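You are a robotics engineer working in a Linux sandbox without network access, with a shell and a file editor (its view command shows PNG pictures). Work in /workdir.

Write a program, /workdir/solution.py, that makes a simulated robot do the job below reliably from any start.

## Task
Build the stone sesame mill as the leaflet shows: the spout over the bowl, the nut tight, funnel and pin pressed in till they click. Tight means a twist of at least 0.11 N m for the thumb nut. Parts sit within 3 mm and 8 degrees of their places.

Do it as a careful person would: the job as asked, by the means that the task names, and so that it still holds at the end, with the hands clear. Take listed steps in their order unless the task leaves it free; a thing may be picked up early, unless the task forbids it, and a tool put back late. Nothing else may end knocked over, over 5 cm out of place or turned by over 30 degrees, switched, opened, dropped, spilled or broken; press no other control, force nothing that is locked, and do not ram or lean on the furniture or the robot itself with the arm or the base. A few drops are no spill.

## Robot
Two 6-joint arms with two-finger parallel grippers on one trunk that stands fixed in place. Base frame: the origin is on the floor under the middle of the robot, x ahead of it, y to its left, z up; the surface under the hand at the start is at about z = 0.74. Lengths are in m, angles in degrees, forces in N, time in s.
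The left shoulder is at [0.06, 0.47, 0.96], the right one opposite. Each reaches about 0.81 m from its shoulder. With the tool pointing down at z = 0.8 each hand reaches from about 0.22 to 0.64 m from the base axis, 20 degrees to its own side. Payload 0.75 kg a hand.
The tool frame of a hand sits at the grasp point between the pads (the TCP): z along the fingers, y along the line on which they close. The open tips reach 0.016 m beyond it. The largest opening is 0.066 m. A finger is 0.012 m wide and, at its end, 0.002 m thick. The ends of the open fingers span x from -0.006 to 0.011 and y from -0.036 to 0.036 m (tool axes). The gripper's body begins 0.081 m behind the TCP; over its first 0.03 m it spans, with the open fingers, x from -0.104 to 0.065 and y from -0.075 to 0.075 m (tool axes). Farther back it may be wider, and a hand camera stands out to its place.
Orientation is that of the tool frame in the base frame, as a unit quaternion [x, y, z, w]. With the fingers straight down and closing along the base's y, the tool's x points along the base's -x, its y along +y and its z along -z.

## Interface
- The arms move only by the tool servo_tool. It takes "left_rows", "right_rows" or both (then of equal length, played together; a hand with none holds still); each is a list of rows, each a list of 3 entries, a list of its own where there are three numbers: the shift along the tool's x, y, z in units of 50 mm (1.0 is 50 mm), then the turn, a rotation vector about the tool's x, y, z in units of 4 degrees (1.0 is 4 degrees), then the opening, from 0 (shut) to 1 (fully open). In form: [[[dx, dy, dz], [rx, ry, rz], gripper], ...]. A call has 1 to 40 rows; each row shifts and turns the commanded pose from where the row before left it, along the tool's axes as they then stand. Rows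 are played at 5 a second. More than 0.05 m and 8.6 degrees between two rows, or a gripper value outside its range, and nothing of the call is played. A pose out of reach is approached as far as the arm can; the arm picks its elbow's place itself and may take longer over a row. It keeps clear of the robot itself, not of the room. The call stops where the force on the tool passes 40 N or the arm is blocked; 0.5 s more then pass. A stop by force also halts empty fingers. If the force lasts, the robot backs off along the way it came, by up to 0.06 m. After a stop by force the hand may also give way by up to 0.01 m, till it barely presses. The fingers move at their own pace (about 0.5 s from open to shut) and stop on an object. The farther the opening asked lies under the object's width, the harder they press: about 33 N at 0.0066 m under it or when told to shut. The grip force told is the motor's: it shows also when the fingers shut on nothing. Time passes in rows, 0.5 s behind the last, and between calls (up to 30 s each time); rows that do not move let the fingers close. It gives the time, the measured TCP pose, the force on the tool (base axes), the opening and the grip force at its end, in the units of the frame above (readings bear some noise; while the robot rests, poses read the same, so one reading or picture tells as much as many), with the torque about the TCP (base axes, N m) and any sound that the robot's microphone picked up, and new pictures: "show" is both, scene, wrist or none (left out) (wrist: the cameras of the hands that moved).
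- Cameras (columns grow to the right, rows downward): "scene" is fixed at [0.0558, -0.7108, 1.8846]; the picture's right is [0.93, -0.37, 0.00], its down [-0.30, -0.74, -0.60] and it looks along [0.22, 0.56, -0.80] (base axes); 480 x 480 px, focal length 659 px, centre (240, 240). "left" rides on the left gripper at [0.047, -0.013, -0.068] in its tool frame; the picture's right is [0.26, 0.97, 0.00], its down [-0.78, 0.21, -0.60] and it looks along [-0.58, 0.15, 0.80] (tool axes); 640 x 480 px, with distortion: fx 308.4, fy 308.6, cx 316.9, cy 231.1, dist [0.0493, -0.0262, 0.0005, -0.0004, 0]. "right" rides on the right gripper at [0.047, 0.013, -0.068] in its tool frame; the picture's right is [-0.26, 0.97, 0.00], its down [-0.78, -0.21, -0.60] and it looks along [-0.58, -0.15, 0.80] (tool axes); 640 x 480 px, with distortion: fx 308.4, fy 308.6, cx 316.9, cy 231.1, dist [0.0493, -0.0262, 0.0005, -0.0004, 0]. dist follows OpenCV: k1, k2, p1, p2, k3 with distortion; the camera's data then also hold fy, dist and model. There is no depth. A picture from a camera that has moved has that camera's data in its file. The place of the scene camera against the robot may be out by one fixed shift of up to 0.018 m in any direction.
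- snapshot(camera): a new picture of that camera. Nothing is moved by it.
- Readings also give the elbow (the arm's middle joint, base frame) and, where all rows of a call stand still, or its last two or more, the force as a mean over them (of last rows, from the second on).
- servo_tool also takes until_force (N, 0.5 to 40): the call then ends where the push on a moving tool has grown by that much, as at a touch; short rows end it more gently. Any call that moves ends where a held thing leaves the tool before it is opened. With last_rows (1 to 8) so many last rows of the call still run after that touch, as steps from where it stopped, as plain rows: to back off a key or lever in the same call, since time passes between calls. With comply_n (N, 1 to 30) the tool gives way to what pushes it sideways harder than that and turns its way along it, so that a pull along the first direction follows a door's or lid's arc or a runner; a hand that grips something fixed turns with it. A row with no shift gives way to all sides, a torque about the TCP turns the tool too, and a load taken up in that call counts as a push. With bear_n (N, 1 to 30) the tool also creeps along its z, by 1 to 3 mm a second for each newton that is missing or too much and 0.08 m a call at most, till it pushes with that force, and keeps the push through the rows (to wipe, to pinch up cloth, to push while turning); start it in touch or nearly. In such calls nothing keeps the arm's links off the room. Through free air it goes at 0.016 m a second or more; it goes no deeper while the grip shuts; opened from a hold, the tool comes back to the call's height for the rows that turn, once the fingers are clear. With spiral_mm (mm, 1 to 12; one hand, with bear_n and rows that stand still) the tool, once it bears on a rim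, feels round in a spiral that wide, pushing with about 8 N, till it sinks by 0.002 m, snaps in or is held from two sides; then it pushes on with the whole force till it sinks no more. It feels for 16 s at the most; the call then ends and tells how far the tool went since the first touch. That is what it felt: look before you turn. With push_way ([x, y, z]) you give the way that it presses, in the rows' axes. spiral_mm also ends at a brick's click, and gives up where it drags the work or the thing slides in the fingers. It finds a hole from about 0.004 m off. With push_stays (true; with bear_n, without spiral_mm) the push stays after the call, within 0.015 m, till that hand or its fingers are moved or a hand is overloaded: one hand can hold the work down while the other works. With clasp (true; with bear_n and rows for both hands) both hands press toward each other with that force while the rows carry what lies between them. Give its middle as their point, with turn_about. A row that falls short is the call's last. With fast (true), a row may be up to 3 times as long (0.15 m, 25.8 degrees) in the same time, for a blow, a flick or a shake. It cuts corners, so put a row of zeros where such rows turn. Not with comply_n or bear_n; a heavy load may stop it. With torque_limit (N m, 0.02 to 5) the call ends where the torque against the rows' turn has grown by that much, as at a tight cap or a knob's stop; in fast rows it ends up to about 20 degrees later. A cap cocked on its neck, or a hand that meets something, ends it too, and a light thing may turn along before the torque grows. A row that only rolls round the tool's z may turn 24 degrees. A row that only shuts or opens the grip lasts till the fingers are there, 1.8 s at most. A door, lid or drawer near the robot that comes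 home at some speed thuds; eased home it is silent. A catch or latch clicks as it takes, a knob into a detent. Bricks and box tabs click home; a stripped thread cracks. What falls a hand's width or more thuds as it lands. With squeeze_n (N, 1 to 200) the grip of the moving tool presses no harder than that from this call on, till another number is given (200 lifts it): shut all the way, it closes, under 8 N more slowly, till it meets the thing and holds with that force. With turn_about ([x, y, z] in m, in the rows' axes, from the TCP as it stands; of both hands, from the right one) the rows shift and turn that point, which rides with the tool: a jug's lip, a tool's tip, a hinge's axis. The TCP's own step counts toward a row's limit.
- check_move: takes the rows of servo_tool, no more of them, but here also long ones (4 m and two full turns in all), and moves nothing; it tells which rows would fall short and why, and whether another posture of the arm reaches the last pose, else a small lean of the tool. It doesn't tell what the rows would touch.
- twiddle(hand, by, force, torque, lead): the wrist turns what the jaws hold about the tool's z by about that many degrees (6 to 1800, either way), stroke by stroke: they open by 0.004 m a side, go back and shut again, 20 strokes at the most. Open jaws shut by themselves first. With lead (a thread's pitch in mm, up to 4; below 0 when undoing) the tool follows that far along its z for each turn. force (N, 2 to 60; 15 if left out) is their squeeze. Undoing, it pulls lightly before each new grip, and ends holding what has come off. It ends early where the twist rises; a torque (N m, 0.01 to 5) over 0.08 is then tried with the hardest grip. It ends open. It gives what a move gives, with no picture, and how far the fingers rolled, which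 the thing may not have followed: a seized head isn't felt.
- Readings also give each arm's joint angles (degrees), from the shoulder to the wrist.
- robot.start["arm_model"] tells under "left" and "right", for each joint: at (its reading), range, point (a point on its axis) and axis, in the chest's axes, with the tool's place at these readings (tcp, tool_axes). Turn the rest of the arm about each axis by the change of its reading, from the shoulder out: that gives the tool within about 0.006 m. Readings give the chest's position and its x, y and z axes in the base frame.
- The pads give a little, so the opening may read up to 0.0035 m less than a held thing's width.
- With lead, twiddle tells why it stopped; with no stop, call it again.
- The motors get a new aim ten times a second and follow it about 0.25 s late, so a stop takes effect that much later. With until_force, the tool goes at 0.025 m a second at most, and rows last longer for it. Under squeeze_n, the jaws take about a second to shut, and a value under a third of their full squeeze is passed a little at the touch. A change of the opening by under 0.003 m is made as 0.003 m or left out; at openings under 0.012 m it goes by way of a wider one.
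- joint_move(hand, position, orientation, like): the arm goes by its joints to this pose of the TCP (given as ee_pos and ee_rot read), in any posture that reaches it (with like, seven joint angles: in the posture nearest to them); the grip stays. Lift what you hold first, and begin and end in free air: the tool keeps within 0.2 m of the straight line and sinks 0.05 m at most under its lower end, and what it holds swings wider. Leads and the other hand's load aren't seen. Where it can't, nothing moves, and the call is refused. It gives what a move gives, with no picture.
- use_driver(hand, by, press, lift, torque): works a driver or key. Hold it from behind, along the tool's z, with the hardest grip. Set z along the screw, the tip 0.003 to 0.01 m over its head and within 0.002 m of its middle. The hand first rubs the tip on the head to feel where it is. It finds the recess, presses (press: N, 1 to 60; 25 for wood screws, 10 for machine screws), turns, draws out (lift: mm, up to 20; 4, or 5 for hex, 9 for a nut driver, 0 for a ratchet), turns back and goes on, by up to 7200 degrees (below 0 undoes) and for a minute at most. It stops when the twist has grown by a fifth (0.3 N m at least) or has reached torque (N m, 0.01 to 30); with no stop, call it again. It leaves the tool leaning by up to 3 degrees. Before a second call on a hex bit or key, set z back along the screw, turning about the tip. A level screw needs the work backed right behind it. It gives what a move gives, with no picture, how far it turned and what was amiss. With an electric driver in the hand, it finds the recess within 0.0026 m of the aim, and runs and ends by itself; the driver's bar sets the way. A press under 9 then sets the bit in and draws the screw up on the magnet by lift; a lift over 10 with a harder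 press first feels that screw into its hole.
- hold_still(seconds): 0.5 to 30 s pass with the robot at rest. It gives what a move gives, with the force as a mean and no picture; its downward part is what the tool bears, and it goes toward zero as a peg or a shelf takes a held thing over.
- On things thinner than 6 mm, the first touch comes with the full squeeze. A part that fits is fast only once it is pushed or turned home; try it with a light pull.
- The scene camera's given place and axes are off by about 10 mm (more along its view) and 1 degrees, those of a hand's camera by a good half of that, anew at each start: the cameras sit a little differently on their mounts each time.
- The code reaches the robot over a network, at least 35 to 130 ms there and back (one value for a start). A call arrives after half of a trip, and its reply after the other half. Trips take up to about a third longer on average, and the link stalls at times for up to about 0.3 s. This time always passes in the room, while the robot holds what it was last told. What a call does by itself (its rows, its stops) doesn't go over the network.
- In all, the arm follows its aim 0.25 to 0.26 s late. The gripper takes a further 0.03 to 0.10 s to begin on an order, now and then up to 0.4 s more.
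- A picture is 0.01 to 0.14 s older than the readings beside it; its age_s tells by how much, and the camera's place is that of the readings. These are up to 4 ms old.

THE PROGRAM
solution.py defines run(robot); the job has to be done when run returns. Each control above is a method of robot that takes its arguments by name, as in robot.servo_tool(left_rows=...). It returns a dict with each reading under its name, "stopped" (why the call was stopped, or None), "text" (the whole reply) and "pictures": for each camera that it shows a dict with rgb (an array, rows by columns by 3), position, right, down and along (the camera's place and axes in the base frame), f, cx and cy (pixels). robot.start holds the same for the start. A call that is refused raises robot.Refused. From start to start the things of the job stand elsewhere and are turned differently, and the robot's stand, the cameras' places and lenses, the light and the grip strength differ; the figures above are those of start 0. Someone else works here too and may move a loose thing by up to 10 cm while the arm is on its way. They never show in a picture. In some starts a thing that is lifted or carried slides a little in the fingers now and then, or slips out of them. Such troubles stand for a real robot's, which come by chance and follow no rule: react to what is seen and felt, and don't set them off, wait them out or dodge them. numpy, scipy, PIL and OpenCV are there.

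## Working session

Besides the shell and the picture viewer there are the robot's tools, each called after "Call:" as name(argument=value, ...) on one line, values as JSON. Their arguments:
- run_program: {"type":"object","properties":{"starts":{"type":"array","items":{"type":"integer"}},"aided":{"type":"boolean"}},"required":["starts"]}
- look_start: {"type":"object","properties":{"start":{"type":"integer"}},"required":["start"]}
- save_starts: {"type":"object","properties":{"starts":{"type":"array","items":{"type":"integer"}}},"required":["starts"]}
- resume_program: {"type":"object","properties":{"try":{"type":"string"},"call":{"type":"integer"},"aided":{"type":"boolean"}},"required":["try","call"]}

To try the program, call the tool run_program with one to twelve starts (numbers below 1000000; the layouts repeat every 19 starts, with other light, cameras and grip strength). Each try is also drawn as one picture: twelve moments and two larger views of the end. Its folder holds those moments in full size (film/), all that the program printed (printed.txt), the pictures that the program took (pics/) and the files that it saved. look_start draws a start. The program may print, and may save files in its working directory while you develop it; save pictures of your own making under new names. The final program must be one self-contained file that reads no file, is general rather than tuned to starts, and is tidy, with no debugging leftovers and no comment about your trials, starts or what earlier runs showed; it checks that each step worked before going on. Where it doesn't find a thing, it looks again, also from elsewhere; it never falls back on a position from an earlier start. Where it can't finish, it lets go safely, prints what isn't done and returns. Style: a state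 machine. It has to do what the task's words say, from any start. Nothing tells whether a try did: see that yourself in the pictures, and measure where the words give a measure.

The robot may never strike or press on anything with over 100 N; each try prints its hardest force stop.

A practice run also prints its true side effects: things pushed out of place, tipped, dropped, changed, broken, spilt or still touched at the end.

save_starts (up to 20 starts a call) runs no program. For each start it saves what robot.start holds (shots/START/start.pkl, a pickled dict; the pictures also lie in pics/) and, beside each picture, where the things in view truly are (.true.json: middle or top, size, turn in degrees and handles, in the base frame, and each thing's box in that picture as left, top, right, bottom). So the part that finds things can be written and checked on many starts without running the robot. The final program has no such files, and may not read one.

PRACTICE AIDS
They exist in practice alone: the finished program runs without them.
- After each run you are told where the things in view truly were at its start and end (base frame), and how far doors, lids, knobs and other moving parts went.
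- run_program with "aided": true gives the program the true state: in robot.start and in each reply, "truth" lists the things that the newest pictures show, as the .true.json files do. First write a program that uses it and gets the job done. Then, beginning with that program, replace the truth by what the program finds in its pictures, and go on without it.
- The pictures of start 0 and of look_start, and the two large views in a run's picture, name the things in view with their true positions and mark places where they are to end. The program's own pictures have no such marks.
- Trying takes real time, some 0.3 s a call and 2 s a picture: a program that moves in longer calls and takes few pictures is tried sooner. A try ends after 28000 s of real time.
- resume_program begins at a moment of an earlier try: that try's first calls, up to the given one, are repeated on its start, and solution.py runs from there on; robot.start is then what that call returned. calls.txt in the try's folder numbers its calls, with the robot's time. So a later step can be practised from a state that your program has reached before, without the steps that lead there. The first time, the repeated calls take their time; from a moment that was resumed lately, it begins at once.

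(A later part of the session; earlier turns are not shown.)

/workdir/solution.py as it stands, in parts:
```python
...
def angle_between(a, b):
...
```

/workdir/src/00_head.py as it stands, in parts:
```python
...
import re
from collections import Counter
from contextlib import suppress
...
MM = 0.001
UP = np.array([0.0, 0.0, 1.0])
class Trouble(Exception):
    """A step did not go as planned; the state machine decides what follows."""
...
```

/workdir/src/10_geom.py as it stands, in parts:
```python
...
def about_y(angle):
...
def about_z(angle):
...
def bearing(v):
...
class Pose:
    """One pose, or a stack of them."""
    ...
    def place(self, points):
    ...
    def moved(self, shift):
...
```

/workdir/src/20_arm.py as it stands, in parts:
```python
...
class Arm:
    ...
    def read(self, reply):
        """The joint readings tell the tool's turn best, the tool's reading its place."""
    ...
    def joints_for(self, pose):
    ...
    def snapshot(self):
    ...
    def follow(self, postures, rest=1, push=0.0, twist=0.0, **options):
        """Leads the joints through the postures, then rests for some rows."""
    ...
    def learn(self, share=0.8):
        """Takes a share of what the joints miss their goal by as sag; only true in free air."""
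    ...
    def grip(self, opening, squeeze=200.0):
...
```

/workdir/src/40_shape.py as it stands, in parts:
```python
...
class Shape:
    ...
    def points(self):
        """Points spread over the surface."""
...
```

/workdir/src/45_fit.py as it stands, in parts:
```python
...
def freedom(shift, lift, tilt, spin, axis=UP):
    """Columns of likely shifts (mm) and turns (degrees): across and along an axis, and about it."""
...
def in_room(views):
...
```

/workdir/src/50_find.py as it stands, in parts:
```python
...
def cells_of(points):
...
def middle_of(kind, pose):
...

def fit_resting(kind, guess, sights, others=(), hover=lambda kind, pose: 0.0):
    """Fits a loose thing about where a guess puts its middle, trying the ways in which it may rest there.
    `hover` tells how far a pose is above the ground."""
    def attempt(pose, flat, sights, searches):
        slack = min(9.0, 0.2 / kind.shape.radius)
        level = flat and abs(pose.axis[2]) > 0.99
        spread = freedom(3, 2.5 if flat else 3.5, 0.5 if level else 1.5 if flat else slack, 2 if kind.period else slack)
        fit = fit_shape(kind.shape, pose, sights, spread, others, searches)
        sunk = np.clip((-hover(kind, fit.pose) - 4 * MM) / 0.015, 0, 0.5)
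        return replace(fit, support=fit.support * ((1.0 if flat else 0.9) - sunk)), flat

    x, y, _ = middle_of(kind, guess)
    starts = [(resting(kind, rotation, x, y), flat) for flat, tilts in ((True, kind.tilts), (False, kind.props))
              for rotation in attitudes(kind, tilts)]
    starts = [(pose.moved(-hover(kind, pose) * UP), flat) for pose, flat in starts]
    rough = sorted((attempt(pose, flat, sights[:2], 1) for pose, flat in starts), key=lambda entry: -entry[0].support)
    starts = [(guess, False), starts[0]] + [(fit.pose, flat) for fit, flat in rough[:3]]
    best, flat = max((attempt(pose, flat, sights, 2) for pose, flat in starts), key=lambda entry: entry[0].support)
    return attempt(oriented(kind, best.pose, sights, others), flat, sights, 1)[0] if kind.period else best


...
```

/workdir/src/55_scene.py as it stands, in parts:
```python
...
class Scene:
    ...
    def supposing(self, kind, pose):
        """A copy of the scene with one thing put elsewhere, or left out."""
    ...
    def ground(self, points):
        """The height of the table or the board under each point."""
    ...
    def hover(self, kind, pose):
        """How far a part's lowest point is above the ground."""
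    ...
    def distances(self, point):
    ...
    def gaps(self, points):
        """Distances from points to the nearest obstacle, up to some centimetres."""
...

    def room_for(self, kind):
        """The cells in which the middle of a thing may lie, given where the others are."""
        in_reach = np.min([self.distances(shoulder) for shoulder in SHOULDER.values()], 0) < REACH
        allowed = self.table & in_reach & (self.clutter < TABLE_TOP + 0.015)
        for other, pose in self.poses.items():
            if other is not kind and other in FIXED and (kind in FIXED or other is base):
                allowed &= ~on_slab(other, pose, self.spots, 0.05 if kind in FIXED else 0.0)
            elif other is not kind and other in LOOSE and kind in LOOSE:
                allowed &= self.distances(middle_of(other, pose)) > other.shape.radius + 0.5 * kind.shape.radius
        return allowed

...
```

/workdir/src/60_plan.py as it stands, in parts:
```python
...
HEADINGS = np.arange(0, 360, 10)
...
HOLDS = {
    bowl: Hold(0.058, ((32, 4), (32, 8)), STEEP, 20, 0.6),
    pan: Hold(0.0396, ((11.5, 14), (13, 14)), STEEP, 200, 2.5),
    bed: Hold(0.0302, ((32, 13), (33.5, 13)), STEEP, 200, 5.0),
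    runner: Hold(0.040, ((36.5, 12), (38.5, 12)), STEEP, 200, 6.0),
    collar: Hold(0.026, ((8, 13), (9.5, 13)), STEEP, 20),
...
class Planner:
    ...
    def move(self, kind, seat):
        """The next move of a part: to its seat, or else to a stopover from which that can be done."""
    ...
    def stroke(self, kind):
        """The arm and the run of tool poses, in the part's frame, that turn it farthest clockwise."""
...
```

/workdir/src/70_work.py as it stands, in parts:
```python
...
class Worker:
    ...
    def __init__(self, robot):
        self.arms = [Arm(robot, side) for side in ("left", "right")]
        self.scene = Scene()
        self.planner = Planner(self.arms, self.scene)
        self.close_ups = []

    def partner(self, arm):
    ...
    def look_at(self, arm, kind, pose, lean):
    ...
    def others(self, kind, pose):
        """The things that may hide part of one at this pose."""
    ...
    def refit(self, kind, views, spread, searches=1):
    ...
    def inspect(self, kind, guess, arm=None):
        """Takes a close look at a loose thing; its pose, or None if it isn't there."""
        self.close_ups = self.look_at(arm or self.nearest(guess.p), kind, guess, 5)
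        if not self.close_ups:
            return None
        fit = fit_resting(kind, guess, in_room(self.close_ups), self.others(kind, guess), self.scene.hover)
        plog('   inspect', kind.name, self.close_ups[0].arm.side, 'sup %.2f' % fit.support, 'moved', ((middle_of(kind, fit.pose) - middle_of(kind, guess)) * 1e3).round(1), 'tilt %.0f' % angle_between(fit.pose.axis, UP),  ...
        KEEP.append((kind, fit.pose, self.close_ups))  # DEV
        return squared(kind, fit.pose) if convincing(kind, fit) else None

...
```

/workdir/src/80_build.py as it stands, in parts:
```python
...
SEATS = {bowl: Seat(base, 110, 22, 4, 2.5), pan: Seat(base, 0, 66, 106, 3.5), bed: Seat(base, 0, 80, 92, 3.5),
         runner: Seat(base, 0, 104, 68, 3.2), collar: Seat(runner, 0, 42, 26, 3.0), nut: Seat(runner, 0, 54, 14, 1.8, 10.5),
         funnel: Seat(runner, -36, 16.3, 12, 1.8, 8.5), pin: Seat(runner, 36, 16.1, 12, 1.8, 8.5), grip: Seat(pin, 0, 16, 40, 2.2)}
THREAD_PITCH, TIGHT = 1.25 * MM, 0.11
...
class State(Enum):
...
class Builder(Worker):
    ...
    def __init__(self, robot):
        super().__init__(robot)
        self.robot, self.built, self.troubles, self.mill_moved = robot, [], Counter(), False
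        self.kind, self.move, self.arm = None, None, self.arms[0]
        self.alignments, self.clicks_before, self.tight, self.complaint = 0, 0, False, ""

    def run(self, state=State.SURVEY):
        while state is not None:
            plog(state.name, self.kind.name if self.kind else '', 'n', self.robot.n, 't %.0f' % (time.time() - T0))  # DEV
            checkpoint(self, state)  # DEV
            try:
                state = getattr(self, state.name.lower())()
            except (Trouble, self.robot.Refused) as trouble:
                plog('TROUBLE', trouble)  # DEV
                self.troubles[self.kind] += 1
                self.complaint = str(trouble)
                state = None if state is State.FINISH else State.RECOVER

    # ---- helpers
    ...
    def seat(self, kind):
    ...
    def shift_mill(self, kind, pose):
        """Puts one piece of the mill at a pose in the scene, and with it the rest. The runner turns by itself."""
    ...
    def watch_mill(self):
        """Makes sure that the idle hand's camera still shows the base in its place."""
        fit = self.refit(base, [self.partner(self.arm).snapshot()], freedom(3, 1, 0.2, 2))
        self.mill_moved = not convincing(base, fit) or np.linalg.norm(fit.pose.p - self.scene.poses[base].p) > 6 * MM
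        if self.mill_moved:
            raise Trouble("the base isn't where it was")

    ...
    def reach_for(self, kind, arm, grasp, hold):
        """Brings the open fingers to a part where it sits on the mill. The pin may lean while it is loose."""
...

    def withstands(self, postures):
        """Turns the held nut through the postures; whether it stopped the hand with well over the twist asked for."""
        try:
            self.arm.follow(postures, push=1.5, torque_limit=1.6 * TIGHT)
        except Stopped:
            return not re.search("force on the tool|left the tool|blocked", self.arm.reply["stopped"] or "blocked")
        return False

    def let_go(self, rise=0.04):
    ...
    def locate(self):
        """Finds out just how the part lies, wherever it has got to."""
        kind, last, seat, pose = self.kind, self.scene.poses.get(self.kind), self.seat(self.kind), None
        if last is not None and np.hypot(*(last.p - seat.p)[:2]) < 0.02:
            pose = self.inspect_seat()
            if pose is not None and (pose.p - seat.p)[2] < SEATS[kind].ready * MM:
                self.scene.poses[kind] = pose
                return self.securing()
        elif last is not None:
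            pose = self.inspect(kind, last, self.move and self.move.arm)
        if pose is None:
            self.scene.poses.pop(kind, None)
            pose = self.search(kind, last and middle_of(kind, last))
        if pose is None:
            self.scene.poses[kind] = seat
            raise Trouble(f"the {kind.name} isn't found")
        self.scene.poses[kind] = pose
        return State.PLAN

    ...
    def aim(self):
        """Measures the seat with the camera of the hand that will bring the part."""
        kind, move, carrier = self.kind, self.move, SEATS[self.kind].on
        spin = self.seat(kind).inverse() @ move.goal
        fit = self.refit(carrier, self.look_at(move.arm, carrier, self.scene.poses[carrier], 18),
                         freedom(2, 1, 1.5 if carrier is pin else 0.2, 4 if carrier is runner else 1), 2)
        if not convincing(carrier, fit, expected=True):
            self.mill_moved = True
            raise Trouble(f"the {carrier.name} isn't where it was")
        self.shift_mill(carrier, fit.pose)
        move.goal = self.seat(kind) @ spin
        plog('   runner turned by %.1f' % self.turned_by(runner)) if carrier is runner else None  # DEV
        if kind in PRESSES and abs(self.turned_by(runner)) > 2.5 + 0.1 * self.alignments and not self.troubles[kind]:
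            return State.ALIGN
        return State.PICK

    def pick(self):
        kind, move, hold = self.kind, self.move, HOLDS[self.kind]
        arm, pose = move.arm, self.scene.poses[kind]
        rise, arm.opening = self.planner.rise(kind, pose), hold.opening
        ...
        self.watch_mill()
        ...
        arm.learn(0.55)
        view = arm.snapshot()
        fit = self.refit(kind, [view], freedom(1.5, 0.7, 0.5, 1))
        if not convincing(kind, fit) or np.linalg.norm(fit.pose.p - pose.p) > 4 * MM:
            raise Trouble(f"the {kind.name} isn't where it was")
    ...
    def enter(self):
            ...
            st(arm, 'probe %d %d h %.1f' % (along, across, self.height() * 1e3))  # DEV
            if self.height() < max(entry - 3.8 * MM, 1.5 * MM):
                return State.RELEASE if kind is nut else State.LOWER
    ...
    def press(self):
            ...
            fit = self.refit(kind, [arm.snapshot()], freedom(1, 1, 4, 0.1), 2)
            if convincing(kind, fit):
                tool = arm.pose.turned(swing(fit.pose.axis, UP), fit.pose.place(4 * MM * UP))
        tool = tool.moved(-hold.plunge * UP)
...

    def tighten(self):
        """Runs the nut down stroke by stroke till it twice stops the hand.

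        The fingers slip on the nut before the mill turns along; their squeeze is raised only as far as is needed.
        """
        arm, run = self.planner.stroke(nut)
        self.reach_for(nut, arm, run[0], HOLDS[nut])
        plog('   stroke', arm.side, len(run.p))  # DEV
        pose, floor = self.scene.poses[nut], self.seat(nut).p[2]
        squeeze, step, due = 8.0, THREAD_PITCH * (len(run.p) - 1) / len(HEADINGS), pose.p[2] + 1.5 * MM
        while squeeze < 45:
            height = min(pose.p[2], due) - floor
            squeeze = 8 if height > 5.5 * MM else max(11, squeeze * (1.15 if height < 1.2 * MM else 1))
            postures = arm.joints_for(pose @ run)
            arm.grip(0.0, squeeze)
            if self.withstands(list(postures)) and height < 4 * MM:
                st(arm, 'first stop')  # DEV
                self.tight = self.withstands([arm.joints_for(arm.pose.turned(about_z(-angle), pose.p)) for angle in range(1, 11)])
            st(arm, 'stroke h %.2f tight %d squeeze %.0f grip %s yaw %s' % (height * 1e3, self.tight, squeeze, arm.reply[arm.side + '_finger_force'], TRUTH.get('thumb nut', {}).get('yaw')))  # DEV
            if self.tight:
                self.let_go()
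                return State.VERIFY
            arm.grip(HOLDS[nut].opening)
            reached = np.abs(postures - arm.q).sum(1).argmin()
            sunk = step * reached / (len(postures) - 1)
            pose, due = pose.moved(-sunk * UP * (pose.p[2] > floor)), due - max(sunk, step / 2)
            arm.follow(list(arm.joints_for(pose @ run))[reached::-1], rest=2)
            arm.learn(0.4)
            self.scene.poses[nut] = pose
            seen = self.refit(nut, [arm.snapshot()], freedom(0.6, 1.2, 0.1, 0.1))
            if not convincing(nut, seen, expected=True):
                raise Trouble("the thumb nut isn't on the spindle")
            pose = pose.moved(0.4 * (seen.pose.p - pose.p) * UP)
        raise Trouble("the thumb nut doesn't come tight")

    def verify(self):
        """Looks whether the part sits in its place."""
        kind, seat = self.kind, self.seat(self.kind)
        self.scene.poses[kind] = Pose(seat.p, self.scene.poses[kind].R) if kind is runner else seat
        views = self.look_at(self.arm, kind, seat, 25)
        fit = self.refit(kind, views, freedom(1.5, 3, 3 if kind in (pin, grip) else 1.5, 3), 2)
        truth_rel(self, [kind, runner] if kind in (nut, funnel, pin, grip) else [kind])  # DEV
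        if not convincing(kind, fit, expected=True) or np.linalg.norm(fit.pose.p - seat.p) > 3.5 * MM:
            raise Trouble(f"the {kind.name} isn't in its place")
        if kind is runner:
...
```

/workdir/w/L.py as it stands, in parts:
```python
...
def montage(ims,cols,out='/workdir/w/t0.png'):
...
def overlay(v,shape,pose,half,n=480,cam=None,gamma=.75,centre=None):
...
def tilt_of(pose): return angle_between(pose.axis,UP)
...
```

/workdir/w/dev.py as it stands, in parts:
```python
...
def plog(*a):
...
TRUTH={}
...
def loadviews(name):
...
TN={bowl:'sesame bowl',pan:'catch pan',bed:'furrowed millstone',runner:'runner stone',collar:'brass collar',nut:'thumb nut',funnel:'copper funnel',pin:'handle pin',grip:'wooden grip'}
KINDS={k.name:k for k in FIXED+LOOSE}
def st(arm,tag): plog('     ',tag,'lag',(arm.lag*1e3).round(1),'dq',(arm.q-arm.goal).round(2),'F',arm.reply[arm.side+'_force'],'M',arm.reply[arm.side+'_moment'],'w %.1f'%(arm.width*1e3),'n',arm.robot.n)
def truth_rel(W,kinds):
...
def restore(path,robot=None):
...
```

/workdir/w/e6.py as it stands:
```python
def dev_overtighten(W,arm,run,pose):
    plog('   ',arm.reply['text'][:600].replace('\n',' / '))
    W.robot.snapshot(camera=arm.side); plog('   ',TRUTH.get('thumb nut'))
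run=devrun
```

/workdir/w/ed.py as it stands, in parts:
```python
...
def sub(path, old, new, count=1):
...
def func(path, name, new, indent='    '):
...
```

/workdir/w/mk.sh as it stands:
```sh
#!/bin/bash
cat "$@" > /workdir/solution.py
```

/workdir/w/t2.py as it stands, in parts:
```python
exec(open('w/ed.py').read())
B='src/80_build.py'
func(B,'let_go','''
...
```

```bash
cd /workdir; cat > /tmp/e1.py <<'EOF'
exec(open('w/ed.py').read())
B='src/80_build.py'; W='src/70_work.py'
func(B,'withstands','')
func(B,'tighten','''
    def tighten(self):
        """Runs the nut down stroke by stroke till it has twice borne well over the twist asked for.

        The twist is what the hand reads beyond its friction at the same point of a free stroke; the first is made with
        open fingers. They slip on the nut before the mill turns along, so their squeeze is raised only as far as needed.
        """
        arm, run = self.planner.stroke(nut)
        self.reach_for(nut, arm, run[0], HOLDS[nut])
        plog('   stroke', arm.side, len(run.p))  # DEV
        pose, floor, step = self.scene.poses[nut], self.seat(nut).p[2], THREAD_PITCH / len(HEADINGS)
        friction, stalls, squeeze, due = defaultdict(list), [0.0, 0.0], 0.0, pose.p[2] + 1.5 * MM
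        while squeeze < 50:
            height, postures, stalled = min(pose.p[2], due) - floor, list(arm.joints_for(pose @ run)), False
            twists = []  # DEV
            for reached in range(2, len(postures), 2):
                arm.follow(postures[reached - 1:reached + 1], push=1.5)
                reading = arm.reply[arm.side + "_moment"][2]
                friction[reached] += [reading] * int(not squeeze or height > 3 * MM)
                twist = reading - np.median(friction[reached])
                twists.append(round(float(twist), 2))  # DEV
                if twist > 0.08 and height <= 3 * MM:
                    stalls, stalled = sorted(stalls + [twist]), True
                    break
            st(arm, 'stroke h %.2f %s squeeze %.0f grip %s yaw %s' % (height * 1e3, twists, squeeze, arm.reply[arm.side + '_finger_force'], TRUTH.get('thumb nut', {}).get('yaw')))  # DEV
            self.tight = stalls[-2] > (1.6 if squeeze < 28 else 1.15) * TIGHT
            if self.tight:
                self.let_go()
                return State.VERIFY
            sunk = step * reached * (squeeze and not stalled)
            pose, due = pose.moved(-sunk * UP * (pose.p[2] > floor)), due - max(sunk, step * len(postures) / 2)
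            arm.grip(HOLDS[nut].opening)
            arm.follow(list(arm.joints_for(pose @ run))[reached::-1], rest=2)
            arm.learn(0.4)
            self.scene.poses[nut] = pose
            seen = self.refit(nut, [arm.snapshot()], freedom(0.6, 1.2, 0.1, 0.1))
            if not convincing(seen):
                raise Trouble("the thumb nut isn't on the spindle")
            pose = pose.moved(0.4 * (seen.pose.p - pose.p) * UP)
            squeeze = 8 if height > 5.5 * MM else max(11, squeeze * (1.17 if stalled or height < 1 * MM else 1))
            arm.grip(0.0, squeeze)
        raise Trouble("the thumb nut doesn't come tight")
''')
sub('src/00_head.py','from collections import Counter','from collections import Counter, defaultdict')
func(W,'convincing','''
def convincing(fit, doubt=0.0):
    return fit.support > 0.22 + doubt
''',indent='')
sub(W,"        self.close_ups = []\n","""        self.close_ups, self.troubles = [], Counter()

    def doubt(self, kind):
        \"\"\"Small shapes find chance edges easily and have to fit better; less so each time that they gave trouble.\"\"\"
        return max(0.12 - 0.04 * self.troubles[kind], 0.0) * (kind.shape.radius < 0.025)
""")
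sub(W,"if convincing(kind, fit) else None","if convincing(fit, self.doubt(kind)) else None")
sub(B,"self.robot, self.built, self.troubles, self.mill_moved = robot, [], Counter(), False","self.robot, self.built, self.mill_moved = robot, [], False")
s=open(B).read()
s=s.replace("if not convincing(kind, fit) or np.linalg.norm(fit.pose.p - pose.p) > 4 * MM","if not convincing(fit, 0.7 * self.doubt(kind)) or np.linalg.norm(fit.pose.p - pose.p) > 4 * MM")
s=s.replace("            if convincing(kind, fit):\n                tool = arm.pose.turned","            if convincing(fit, 0.12):\n                tool = arm.pose.turned")
import re
s=re.sub(r"convincing\((base|kind|carrier), fit(, expected=True)?\)","convincing(fit)",s)
open(B,'w').write(s)
sub(B,"""                self.complaint = str(trouble)
""","""                self.complaint = str(trouble)
                self.mill_moved |= state in (State.ALIGN, State.TIGHTEN, State.PRESS, State.VERIFY)
""")
sub(B,"""            self.scene.poses[kind] = seat
            raise Trouble(f"the {kind.name} isn't found")""","""            self.scene.poses[kind], self.mill_moved = seat, True
            raise Trouble(f"the {kind.name} isn't found")""")
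sub(B,"if pose is not None and (pose.p - seat.p)[2] < SEATS[kind].ready * MM:","if pose is not None and kind is not bowl and (pose.p - seat.p)[2] < SEATS[kind].ready * MM:")
sub(B,"""        fit = self.refit(carrier, self.look_at(move.arm, carrier, self.scene.poses[carrier], 18),
                         freedom(2, 1, 1.5 if carrier is pin else 0.2, 4 if carrier is runner else 1), 2)
""","""        views = self.look_at(move.arm, *((kind, move.goal) if kind is bowl else (carrier, self.scene.poses[carrier])), 18)
        fit = self.refit(carrier, views, freedom(2, 1, 1.5 if carrier is pin else 0.2, 4 if carrier is runner else 1), 2)
""")
sub(B,"if self.height() < max(entry - 3.8 * MM, 1.5 * MM):","if kind is bowl or self.height() < entry - 3.8 * MM:")
sub(B,"""        fit = self.refit(kind, views, freedom(1.5, 3, 3 if kind in (pin, grip) else 1.5, 3), 2)
        truth_rel(self, [kind, runner] if kind in (nut, funnel, pin, grip) else [kind])  # DEV
        if not convincing(fit) or np.linalg.norm(fit.pose.p - seat.p) > 3.5 * MM:
""","""        if kind is bowl:
            self.shift_mill(base, self.refit(base, views, freedom(1.5, 1.5, 0.2, 0.5)).pose)
            self.scene.poses[kind] = seat = self.seat(kind)
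        fit = self.refit(kind, views, freedom(1.5, 3, 3 if kind in (bowl, pin, grip) else 1.5, 3), 2)
        truth_rel(self, [kind, runner] if kind in (nut, funnel, pin, grip) else [kind])  # DEV
        if not convincing(fit) or np.linalg.norm(fit.pose.p - seat.p) > (2.9 if kind is bowl else 3.6) * MM:
""")
EOF
python3 /tmp/e1.py; grep -n "convincing" src/*.py | cut -c1-150; for r in 026 027 028 029; do grep -H -B2 -A0 "left the fingers\|left the tool" runs/${r}_start*/log.txt | grep TROUBLE | cut -c1-140; done
```

```text
src/70_work.py:13:def convincing(fit, doubt=0.0):
src/70_work.py:96:        return squared(kind, fit.pose) if convincing(fit, self.doubt(kind)) else None
src/80_build.py:104:        self.mill_moved = not convincing(fit) or np.linalg.norm(fit.pose.p - self.scene.poses[base].p) > 6 * MM
src/80_build.py:150:        if not convincing(fit):
src/80_build.py:175:        if not convincing(fit):
src/80_build.py:216:        if not convincing(fit):
src/80_build.py:265:        if not convincing(fit):
src/80_build.py:285:        if not convincing(fit, 0.7 * self.doubt(kind)) or np.linalg.norm(fit.pose.p - pose.p) > 4 * MM:
src/80_build.py:387:            if convincing(fit, 0.12):
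src/80_build.py:439:            if not convincing(seen):
src/80_build.py:456:        if not convincing(fit) or np.linalg.norm(fit.pose.p - seat.p) > (2.9 if kind is bowl else 3.6) * MM:
runs/027_start10/log.txt:TROUBLE the left arm was stopped: stopped in row 32 (left hand): the held thing left the tool; the commanded pose i
runs/027_start10/log.txt:TROUBLE the left arm was stopped: stopped in row 25 (left hand): the held thing left the tool; the commanded pose i
runs/027_start10/log.txt:TROUBLE the left arm was stopped: stopped in row 7 (left hand): the held thing left the tool; the commanded pose is
runs/027_start4/log.txt:TROUBLE the left arm was stopped: stopped in row 6 (left hand): the held thing left the tool; the commanded pose is 
runs/027_start9/log.txt:TROUBLE the left arm was stopped: stopped in row 19 (left hand): the held thing left the tool; the commanded pose is
runs/028_start0/log.txt:TROUBLE the left arm was stopped: stopped in row 22 (left hand): the held thing left the tool; the commanded pose is
runs/028_start1/log.txt:TROUBLE the left arm was stopped: stopped in row 15 (left hand): the held thing left the tool; the commanded pose is
runs/028_start2/log.txt:TROUBLE the left arm was stopped: stopped in row 8 (left hand): the held thing left the tool; the commanded pose is 
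runs/028_start5/log.txt:TROUBLE the left arm was stopped: stopped in row 7 (left hand): the held thing left the tool; the commanded pose is 
runs/028_start6/log.txt:TROUBLE the right arm was stopped: stopped in row 15 (right hand): the held thing left the tool; the commanded pose 
runs/029_start28/log.txt:TROUBLE the left arm was stopped: stopped in row 9 (left hand): the held thing left the tool; the commanded pose is
```

```bash
cd /workdir; grep -n -A28 "TROUBLE" runs/029_start28/log.txt | cut -c1-260 | head -70; ls runs/029_start28/ck | head -30
```

```text
62:TROUBLE the left arm was stopped: stopped in row 9 (left hand): the held thing left the tool; the commanded pose is now the measured one
63-RECOVER catch pan n 106 t 307
64-CHOOSE catch pan n 108 t 309
65-LOCATE catch pan n 108 t 309
66-   inspect catch pan left sup 0.10 moved [-2.   2.   0.6] tilt 7 yaw -89.4  hover -0.0 [0.4303 0.2457 0.7611] [0.411, 0.275, 0.78] -90.0
67-   seek catch pan [([0.404, 0.293, 0.764], 0.195, 0.16, 0.071)]
68-   inspect catch pan left sup 0.27 moved [ 2.6 -2.1 -1. ] tilt 9 yaw -87.1  hover -1.4 [0.4064 0.2907 0.7626] [0.411, 0.275, 0.78] -90.0
69-PLAN catch pan n 125 t 338
70-   move 5.6 left True lean 28 [-3.7 -1.3 26.8]
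71-AIM catch pan n 125 t 339
72-   refit base sup 0.45 n 210 moved [-0.  -0.1  0. ] [-0.  0.  0.]
73-PICK catch pan n 129 t 346
74-   refit base sup 0.38 n 110 moved [0.3 0.2 0.2] [ 0.  -0.1 -0.2]
75-   refit catch pan sup 0.12 n 121 moved [0.  0.6 0.6] [-0.3  0.   1. ]
76:TROUBLE the catch pan isn't where it was
77-RECOVER catch pan n 133 t 352
78-CHOOSE catch pan n 133 t 352
79-LOCATE catch pan n 133 t 352
80-   inspect catch pan left sup 0.27 moved [ 0.2  0.6 -0.5] tilt 10 yaw -84.2  hover -2.6 [0.4065 0.2912 0.7621] [0.411, 0.275, 0.78] -90.0
81-PLAN catch pan n 137 t 359
82-   move 5.7 left True lean 28 [-3.9 -0.7 26.8]
83-AIM catch pan n 137 t 359
84-   refit base sup 0.43 n 210 moved [-0.1  0.2 -0.1] [-0. -0. -0.]
85-PICK catch pan n 141 t 367
86-   refit base sup 0.37 n 110 moved [0.6 0.3 0.3] [ 0.  -0.1 -0.3]
87-   refit catch pan sup 0.12 n 121 moved [0.1 0.1 0.6] [-0.1  0.4  0.4]
88:TROUBLE the catch pan isn't where it was
89-RECOVER catch pan n 145 t 373
90-CHOOSE catch pan n 145 t 373
91-LOCATE catch pan n 145 t 373
92-   inspect catch pan left sup 0.28 moved [0.4 0.7 1.6] tilt 13 yaw -83.6  hover -3.6 [0.4069 0.2919 0.7637] [0.411, 0.275, 0.78] -90.0
93-PLAN catch pan n 149 t 380
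94-   move 5.9 left True lean 35 [-1.  -5.5 26.2]
95-AIM catch pan n 149 t 380
96-   refit base sup 0.43 n 209 moved [ 0.  -0.3  0.1] [ 0.  -0.  -0.1]
97-PICK catch pan n 153 t 388
98-   refit base sup 0.37 n 110 moved [0.6 0.4 0.3] [ 0.  -0.1 -0.3]
99-   refit catch pan sup 0.16 n 133 moved [-0.1 -1.2  0.6] [ 0.1 -0.1 -1. ]
100:TROUBLE the catch pan isn't where it was
101-RECOVER catch pan n 157 t 394
102-CHOOSE catch pan n 157 t 394
103-LOCATE catch pan n 157 t 394
104-   inspect catch pan left sup 0.27 moved [-0.3 -0.3 -0.6] tilt 12 yaw -85.5  hover -3.3 [0.4066 0.2916 0.7631] [0.411, 0.275, 0.78] -90.0
105-PLAN catch pan n 161 t 402
106-   move 6.0 left True lean 28 [-0.7 -3.9 26.8]
107-AIM catch pan n 161 t 403
108-   refit base sup 0.44 n 209 moved [-0.   0.1  0. ] [-0.  0.  0.]
109-PICK catch pan n 165 t 410
110-   refit base sup 0.37 n 110 moved [0.5 0.2 0.3] [ 0.  -0.1 -0.2]
111-   refit catch pan sup 0.16 n 130 moved [1.3 0.2 1.1] [ 0.1  0.  -0.1]
112:TROUBLE the catch pan isn't where it was
113-RECOVER catch pan n 169 t 415
114-CHOOSE catch pan n 169 t 415
115-LOCATE catch pan n 169 t 415
116-   inspect catch pan left sup 0.27 moved [-0.1 -0.3 -0.2] tilt 11 yaw -85.6  hover -2.4 [0.4065 0.2914 0.7629] [0.411, 0.275, 0.78] -90.0
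117-PLAN catch pan n 173 t 424
118-   move 6.3 left True lean 28 [-0.  -3.9 26.8]
119-AIM catch pan n 173 t 425
120-   refit base sup 0.44 n 208 moved [-0.2  0.2  0.1] [-0.  0. -0.]
121-PICK catch pan n 177 t 433
122-   refit base sup 0.36 n 110 moved [ 0.6 -0.1  0.3] [ 0.  -0.1 -0.2]
123-   refit catch pan sup 0.14 n 126 moved [1.6 0.4 0.8] [ 0.1 -0.2 -0.3]
124:TROUBLE the catch pan isn't where it was
125-RECOVER catch pan n 181 t 437
126-CHOOSE catch pan n 181 t 437
127-LOCATE catch pan n 181 t 437
128-   inspect catch pan left sup 0.28 moved [0.2 0.3 0. ] tilt 12 yaw -85.5  hover -3.4 [0.4067 0.2917 0.7629] [0.411, 0.275, 0.78] -90.0
129-PLAN catch pan n 185 t 444
130-   move 6.4 left True lean 28 [-0.  -3.9 26.8]
131-AIM catch pan n 185 t 445
106_RECOVER_catch.pkl
108_CHOOSE_catch.pkl
125_PLAN_catch.pkl
133_CHOOSE_catch.pkl
133_RECOVER_catch.pkl
137_PLAN_catch.pkl
145_CHOOSE_catch.pkl
145_RECOVER_catch.pkl
149_PLAN_catch.pkl
157_CHOOSE_catch.pkl
157_RECOVER_catch.pkl
161_PLAN_catch.pkl
169_CHOOSE_catch.pkl
169_RECOVER_catch.pkl
173_PLAN_catch.pkl
181_CHOOSE_catch.pkl
181_RECOVER_catch.pkl
185_PLAN_catch.pkl
193_CHOOSE_catch.pkl
193_RECOVER_catch.pkl
197_PLAN_catch.pkl
205_CHOOSE_catch.pkl
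205_FINISH_catch.pkl
205_RECOVER_catch.pkl
53_CHOOSE_.pkl
58_PLAN_bowl.pkl
75_ENTER_bowl.pkl
86_CHOOSE_bowl.pkl
91_PLAN_catch.pkl
```

```bash
cd /workdir; for d in runs/02[789]_start*; do awk -v d=$d '/^[A-Z_]+ .*n [0-9]+ t/{s=$0} /^TROUBLE.*left the (tool|fingers)/{print d, s; w=1} w&&/inspect/{print "      " substr($0,1,200); n++; if(n%3==0) w=0} /^PLAN/{w=0;n=0}' $d/log.txt; done
```

```text
runs/027_start10 CARRY furrowed stone n 141 t 320
         inspect furrowed stone left sup 0.10 moved [ 3.6  0.2 -0.6] tilt 1 yaw 178.8  hover 204.9 [0.4437 0.0119 0.965 ] [0.555, 0.193, 0.758] -107.0
         inspect furrowed stone left sup 0.38 moved [0.2 0.2 0.3] tilt 0 yaw -107.3  hover 0.5 [0.5547 0.1923 0.7604] [0.555, 0.193, 0.758] -107.0
runs/027_start10 TIGHTEN thumb nut n 337 t 667
         inspect thumb nut left sup 0.42 moved [-3.1 -1.2  0.7] tilt 0 yaw 34.7  hover 158.5 [0.4384 0.0112 0.9082] [0.439, 0.012, 0.907] 2.0
runs/027_start10 PICK thumb nut n 450 t 1060
         inspect thumb nut left sup 0.11 moved [ 0.1 -5.9  2.5] tilt 1 yaw -86.5  hover 190.9 [0.4397 0.0044 0.9401] [0.439, 0.012, 0.907] 2.0
         inspect thumb nut right sup 0.07 moved [-5.7  0.3 -6.6] tilt 0 yaw -0.0  hover -5.0 [ 0.4464 -0.1376  0.7529] [0.439, 0.012, 0.907] 2.0
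         inspect thumb nut right sup 0.06 moved [ 0.4 -3.3 -1.7] tilt 56 yaw -0.9  hover -7.4 [ 0.3624 -0.1321  0.7564] [0.439, 0.012, 0.907] 2.0
runs/027_start4 PICK thumb nut n 403 t 989
         inspect thumb nut left sup 0.10 moved [-3.8  1.9 -0.1] tilt 1 yaw -52.3  hover 186.7 [0.4589 0.0941 0.9333] [0.459, 0.096, 0.907] -163.0
         inspect thumb nut right sup 0.19 moved [-4.   1.6 -7.7] tilt 55 yaw 1.3  hover -3.0 [ 0.515  -0.0213  0.7493] [0.459, 0.096, 0.907] -163.0
         inspect thumb nut left sup 0.11 moved [ 4.   2.  -5.5] tilt 87 yaw 37.5  hover 0.0 [0.5334 0.1685 0.7536] [0.459, 0.096, 0.907] -163.0
runs/027_start9 CARRY catch pan n 109 t 264
         inspect catch pan left sup 0.16 moved [  -6.4   10.  -197.1] tilt 0 yaw -35.0  hover 8.4 [0.4381 0.0644 0.7561] [0.566, 0.172, 0.76] 36.0
         inspect catch pan left sup 0.29 moved [-1.6  2.5 -6.3] tilt 9 yaw 30.1  hover -9.1 [0.5468 0.1662 0.7482] [0.566, 0.172, 0.76] 36.0
runs/028_start0 TIGHTEN thumb nut n 446 t 985
runs/028_start1 CARRY catch pan n 104 t 288
         inspect catch pan left sup 0.46 moved [-3.9 -6.1 -0.3] tilt 1 yaw 71.1  hover -0.6 [0.4253 0.2097 0.7546] [0.431, 0.219, 0.756] 69.0
runs/028_start2 CARRY furrowed stone n 155 t 343
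         inspect furrowed stone left sup 0.10 moved [-3.   3.  -2.3] tilt 9 yaw 14.3  hover -7.0 [0.6193 0.3847 0.7627] [0.615, 0.392, 0.766] -165.0
         inspect furrowed stone left sup 0.43 moved [ 0.2 -0.1 -0.1] tilt 0 yaw 16.3  hover -0.2 [0.6176 0.3969 0.7644] [0.615, 0.392, 0.766] -165.0
runs/028_start5 PICK catch pan n 101 t 277
         inspect catch pan left sup 0.48 moved [-0.1  0.3 -0.5] tilt 1 yaw -79.8  hover -1.0 [0.3987 0.3927 0.7586] [0.401, 0.376, 0.756] -78.0
runs/028_start6 LOWER handle pin n 687 t 1463
         inspect wooden grip right sup 0.58 moved [-0.  -0.2  0.4] tilt 0 yaw 0.1  hover -1.0 [ 0.4754 -0.349   0.7732] [0.472, -0.349, 0.771] 24.0
runs/029_start28 CARRY catch pan n 105 t 304
         inspect catch pan left sup 0.10 moved [-2.   2.   0.6] tilt 7 yaw -89.4  hover -0.0 [0.4303 0.2457 0.7611] [0.411, 0.275, 0.78] -90.0
         inspect catch pan left sup 0.27 moved [ 2.6 -2.1 -1. ] tilt 9 yaw -87.1  hover -1.4 [0.4064 0.2907 0.7626] [0.411, 0.275, 0.78] -90.0
```

```bash
cd /workdir; cat > /tmp/e2.py <<'EOF'
exec(open('w/ed.py').read())
S='src/55_scene.py'; F='src/50_find.py'; W='src/70_work.py'
sub(S,'''    def room_for(self, kind):''','''    def lodgings(self, kind, point):
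        """How a flat part would lie, either way up, at places round a point: on what is there, and as low as it can."""
        near = self.distances(point) < kind.shape.extent + 0.05
        relief, rest = np.full(near.shape, self.level), self.supposing(kind, None)
        for level in self.level + np.arange(0, 0.18, 2 * MM):
            inside = rest.gaps(self.spots[near] * [1, 1, 0] + level * UP) < 0.5 * MM
            relief[near] = np.where(inside, level, relief[near])
        for tilts in (range(0, 50, 4), range(180, 130, -4)):
            rotations = np.array([about_z(heading) @ about_y(tilt) for tilt in tilts for heading in range(0, 360, 20)])
            poses = Pose(-rotations[..., 2] * kind.shape.height / 2, rotations)
            clouds = poses.place(kind.shape.points[np.hypot(*kind.shape.points.T[:2]) <= kind.shape.radius])
            for shift in itertools.product(np.arange(-33, 34, 11) * MM, repeat=2):
                middle = np.r_[point[:2] + shift, 0]
                heights = (relief[cells_of(clouds + middle)] - clouds[..., 2]).max(1)
                yield poses[heights.argmin()].moved(middle + heights.min() * UP)

    def room_for(self, kind):''')
sub(F,'''def fit_resting(kind, guess, sights, others=(), hover=lambda kind, pose: 0.0):
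    """Fits a loose thing about where a guess puts its middle, trying the ways in which it may rest there.
    `hover` tells how far a pose is above the ground."""''','''def fit_resting(kind, guess, sights, others=(), hover=lambda kind, pose: 0.0, lodgings=()):
    """Fits a loose thing about where a guess puts its middle, trying the ways in which it may rest there, and
    further `lodgings`. `hover` tells how far a pose is above the ground."""''')
sub(F,'''    starts = [(pose.moved(-hover(kind, pose) * UP), flat) for pose, flat in starts]
''','''    starts = [(pose.moved(-hover(kind, pose) * UP), flat) for pose, flat in starts] + [(pose, False) for pose in lodgings]
''')
sub(W,'''        fit = fit_resting(kind, guess, in_room(self.close_ups), self.others(kind, guess), self.scene.hover)
''','''        lodgings = self.scene.lodgings(kind, middle_of(kind, guess)) if self.troubles[kind] and kind in (pan, bed, runner) else ()
        fit = fit_resting(kind, guess, in_room(self.close_ups), self.others(kind, guess), self.scene.hover, lodgings)
''')
EOF
python3 /tmp/e2.py; cat > w/t4.py <<'EOF'
exec(open('/workdir/w/L.py').read())
import time
run,ck,name=sys.argv[1:4]; idx=[int(a) for a in sys.argv[4:]]
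arms,V,D=loadviews(f'runs/{run}/v.pkl'); W,_=restore(f'runs/{run}/ck/{ck}.pkl'); kind=KINDS[name]
K=[(n,k) for n,k in enumerate(D['keep']) if k[0]==name and len(k[2])==2]; print([n for n,k in K]); ims=[]
for i in idx:
    n,k=K[i]; g=Pose(*k[1]); vs=[V[j] for j in k[2]]; t=time.time()
    L=list(W.scene.lodgings(kind,middle_of(kind,g))); t1=time.time()
    f=fit_resting(kind,g,in_room(vs),W.others(kind,g),W.scene.hover,L)
    print(n,'%.1f %.1f s'%(t1-t,time.time()-t1),'sup %.2f'%f.support,middle_of(kind,g).round(3),middle_of(kind,f.pose).round(3),'tilt %.0f'%tilt_of(f.pose),'yaw %.0f'%bearing(f.pose.R[:,0]),D['truth'][TN[kind]]['centre'],D['truth'][TN[kind]]['tilt'],D['truth'][TN[kind]]['yaw'])
    ims+=[overlay(v,kind.shape,f.pose,.11,400) for v in vs]
montage(ims,4)
EOF
export OMP_NUM_THREADS=1; python3 w/t4.py 029_start28 108_CHOOSE_catch "catch pan" 1 2 3 4
```

```text
[11, 18, 19, 23, 27, 31, 35, 39, 43]
18 2.5 3.6 s sup 0.19 [0.43  0.246 0.761] [0.411 0.285 0.776] tilt 162 yaw 140 [0.411, 0.275, 0.78] 22 -90.0
19 2.5 3.9 s sup 0.54 [0.406 0.291 0.763] [0.405 0.291 0.776] tilt 22 yaw -90 [0.411, 0.275, 0.78] 22 -90.0
23 2.5 3.7 s sup 0.49 [0.407 0.291 0.762] [0.404 0.292 0.776] tilt 22 yaw -90 [0.411, 0.275, 0.78] 22 -90.0
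27 2.6 3.4 s sup 0.51 [0.407 0.292 0.764] [0.405 0.292 0.776] tilt 22 yaw -90 [0.411, 0.275, 0.78] 22 -90.0
```

```bash
cd /workdir; cat >> w/t4.py <<'EOF'
W.scene.poses[kind]=f.pose; m=W.planner.move(kind,W.seat(kind)); print(m and (m.worth,m.arm.side,m.to_seat,angle_between(m.grasp.axis,-UP)))
EOF
export OMP_NUM_THREADS=1; python3 w/t4.py 029_start28 108_CHOOSE_catch "catch pan" 3; echo "run=devrun" > w/e6.py; : > w/resume.txt; w/mk.sh src/*.py w/dev.py w/e6.py; python3 -m pyflakes solution.py 2>&1 | head; python3 -c "import solution"
```

```text
[11, 18, 19, 23, 27, 31, 35, 39, 43]
23 1.8 3.1 s sup 0.49 [0.407 0.291 0.762] [0.404 0.292 0.776] tilt 22 yaw -90 [0.411, 0.275, 0.78] 22 -90.0
(np.float64(5.130988256856441), 'left', True, np.float64(27.999999999999996))
python3.13: No module named pyflakes
```

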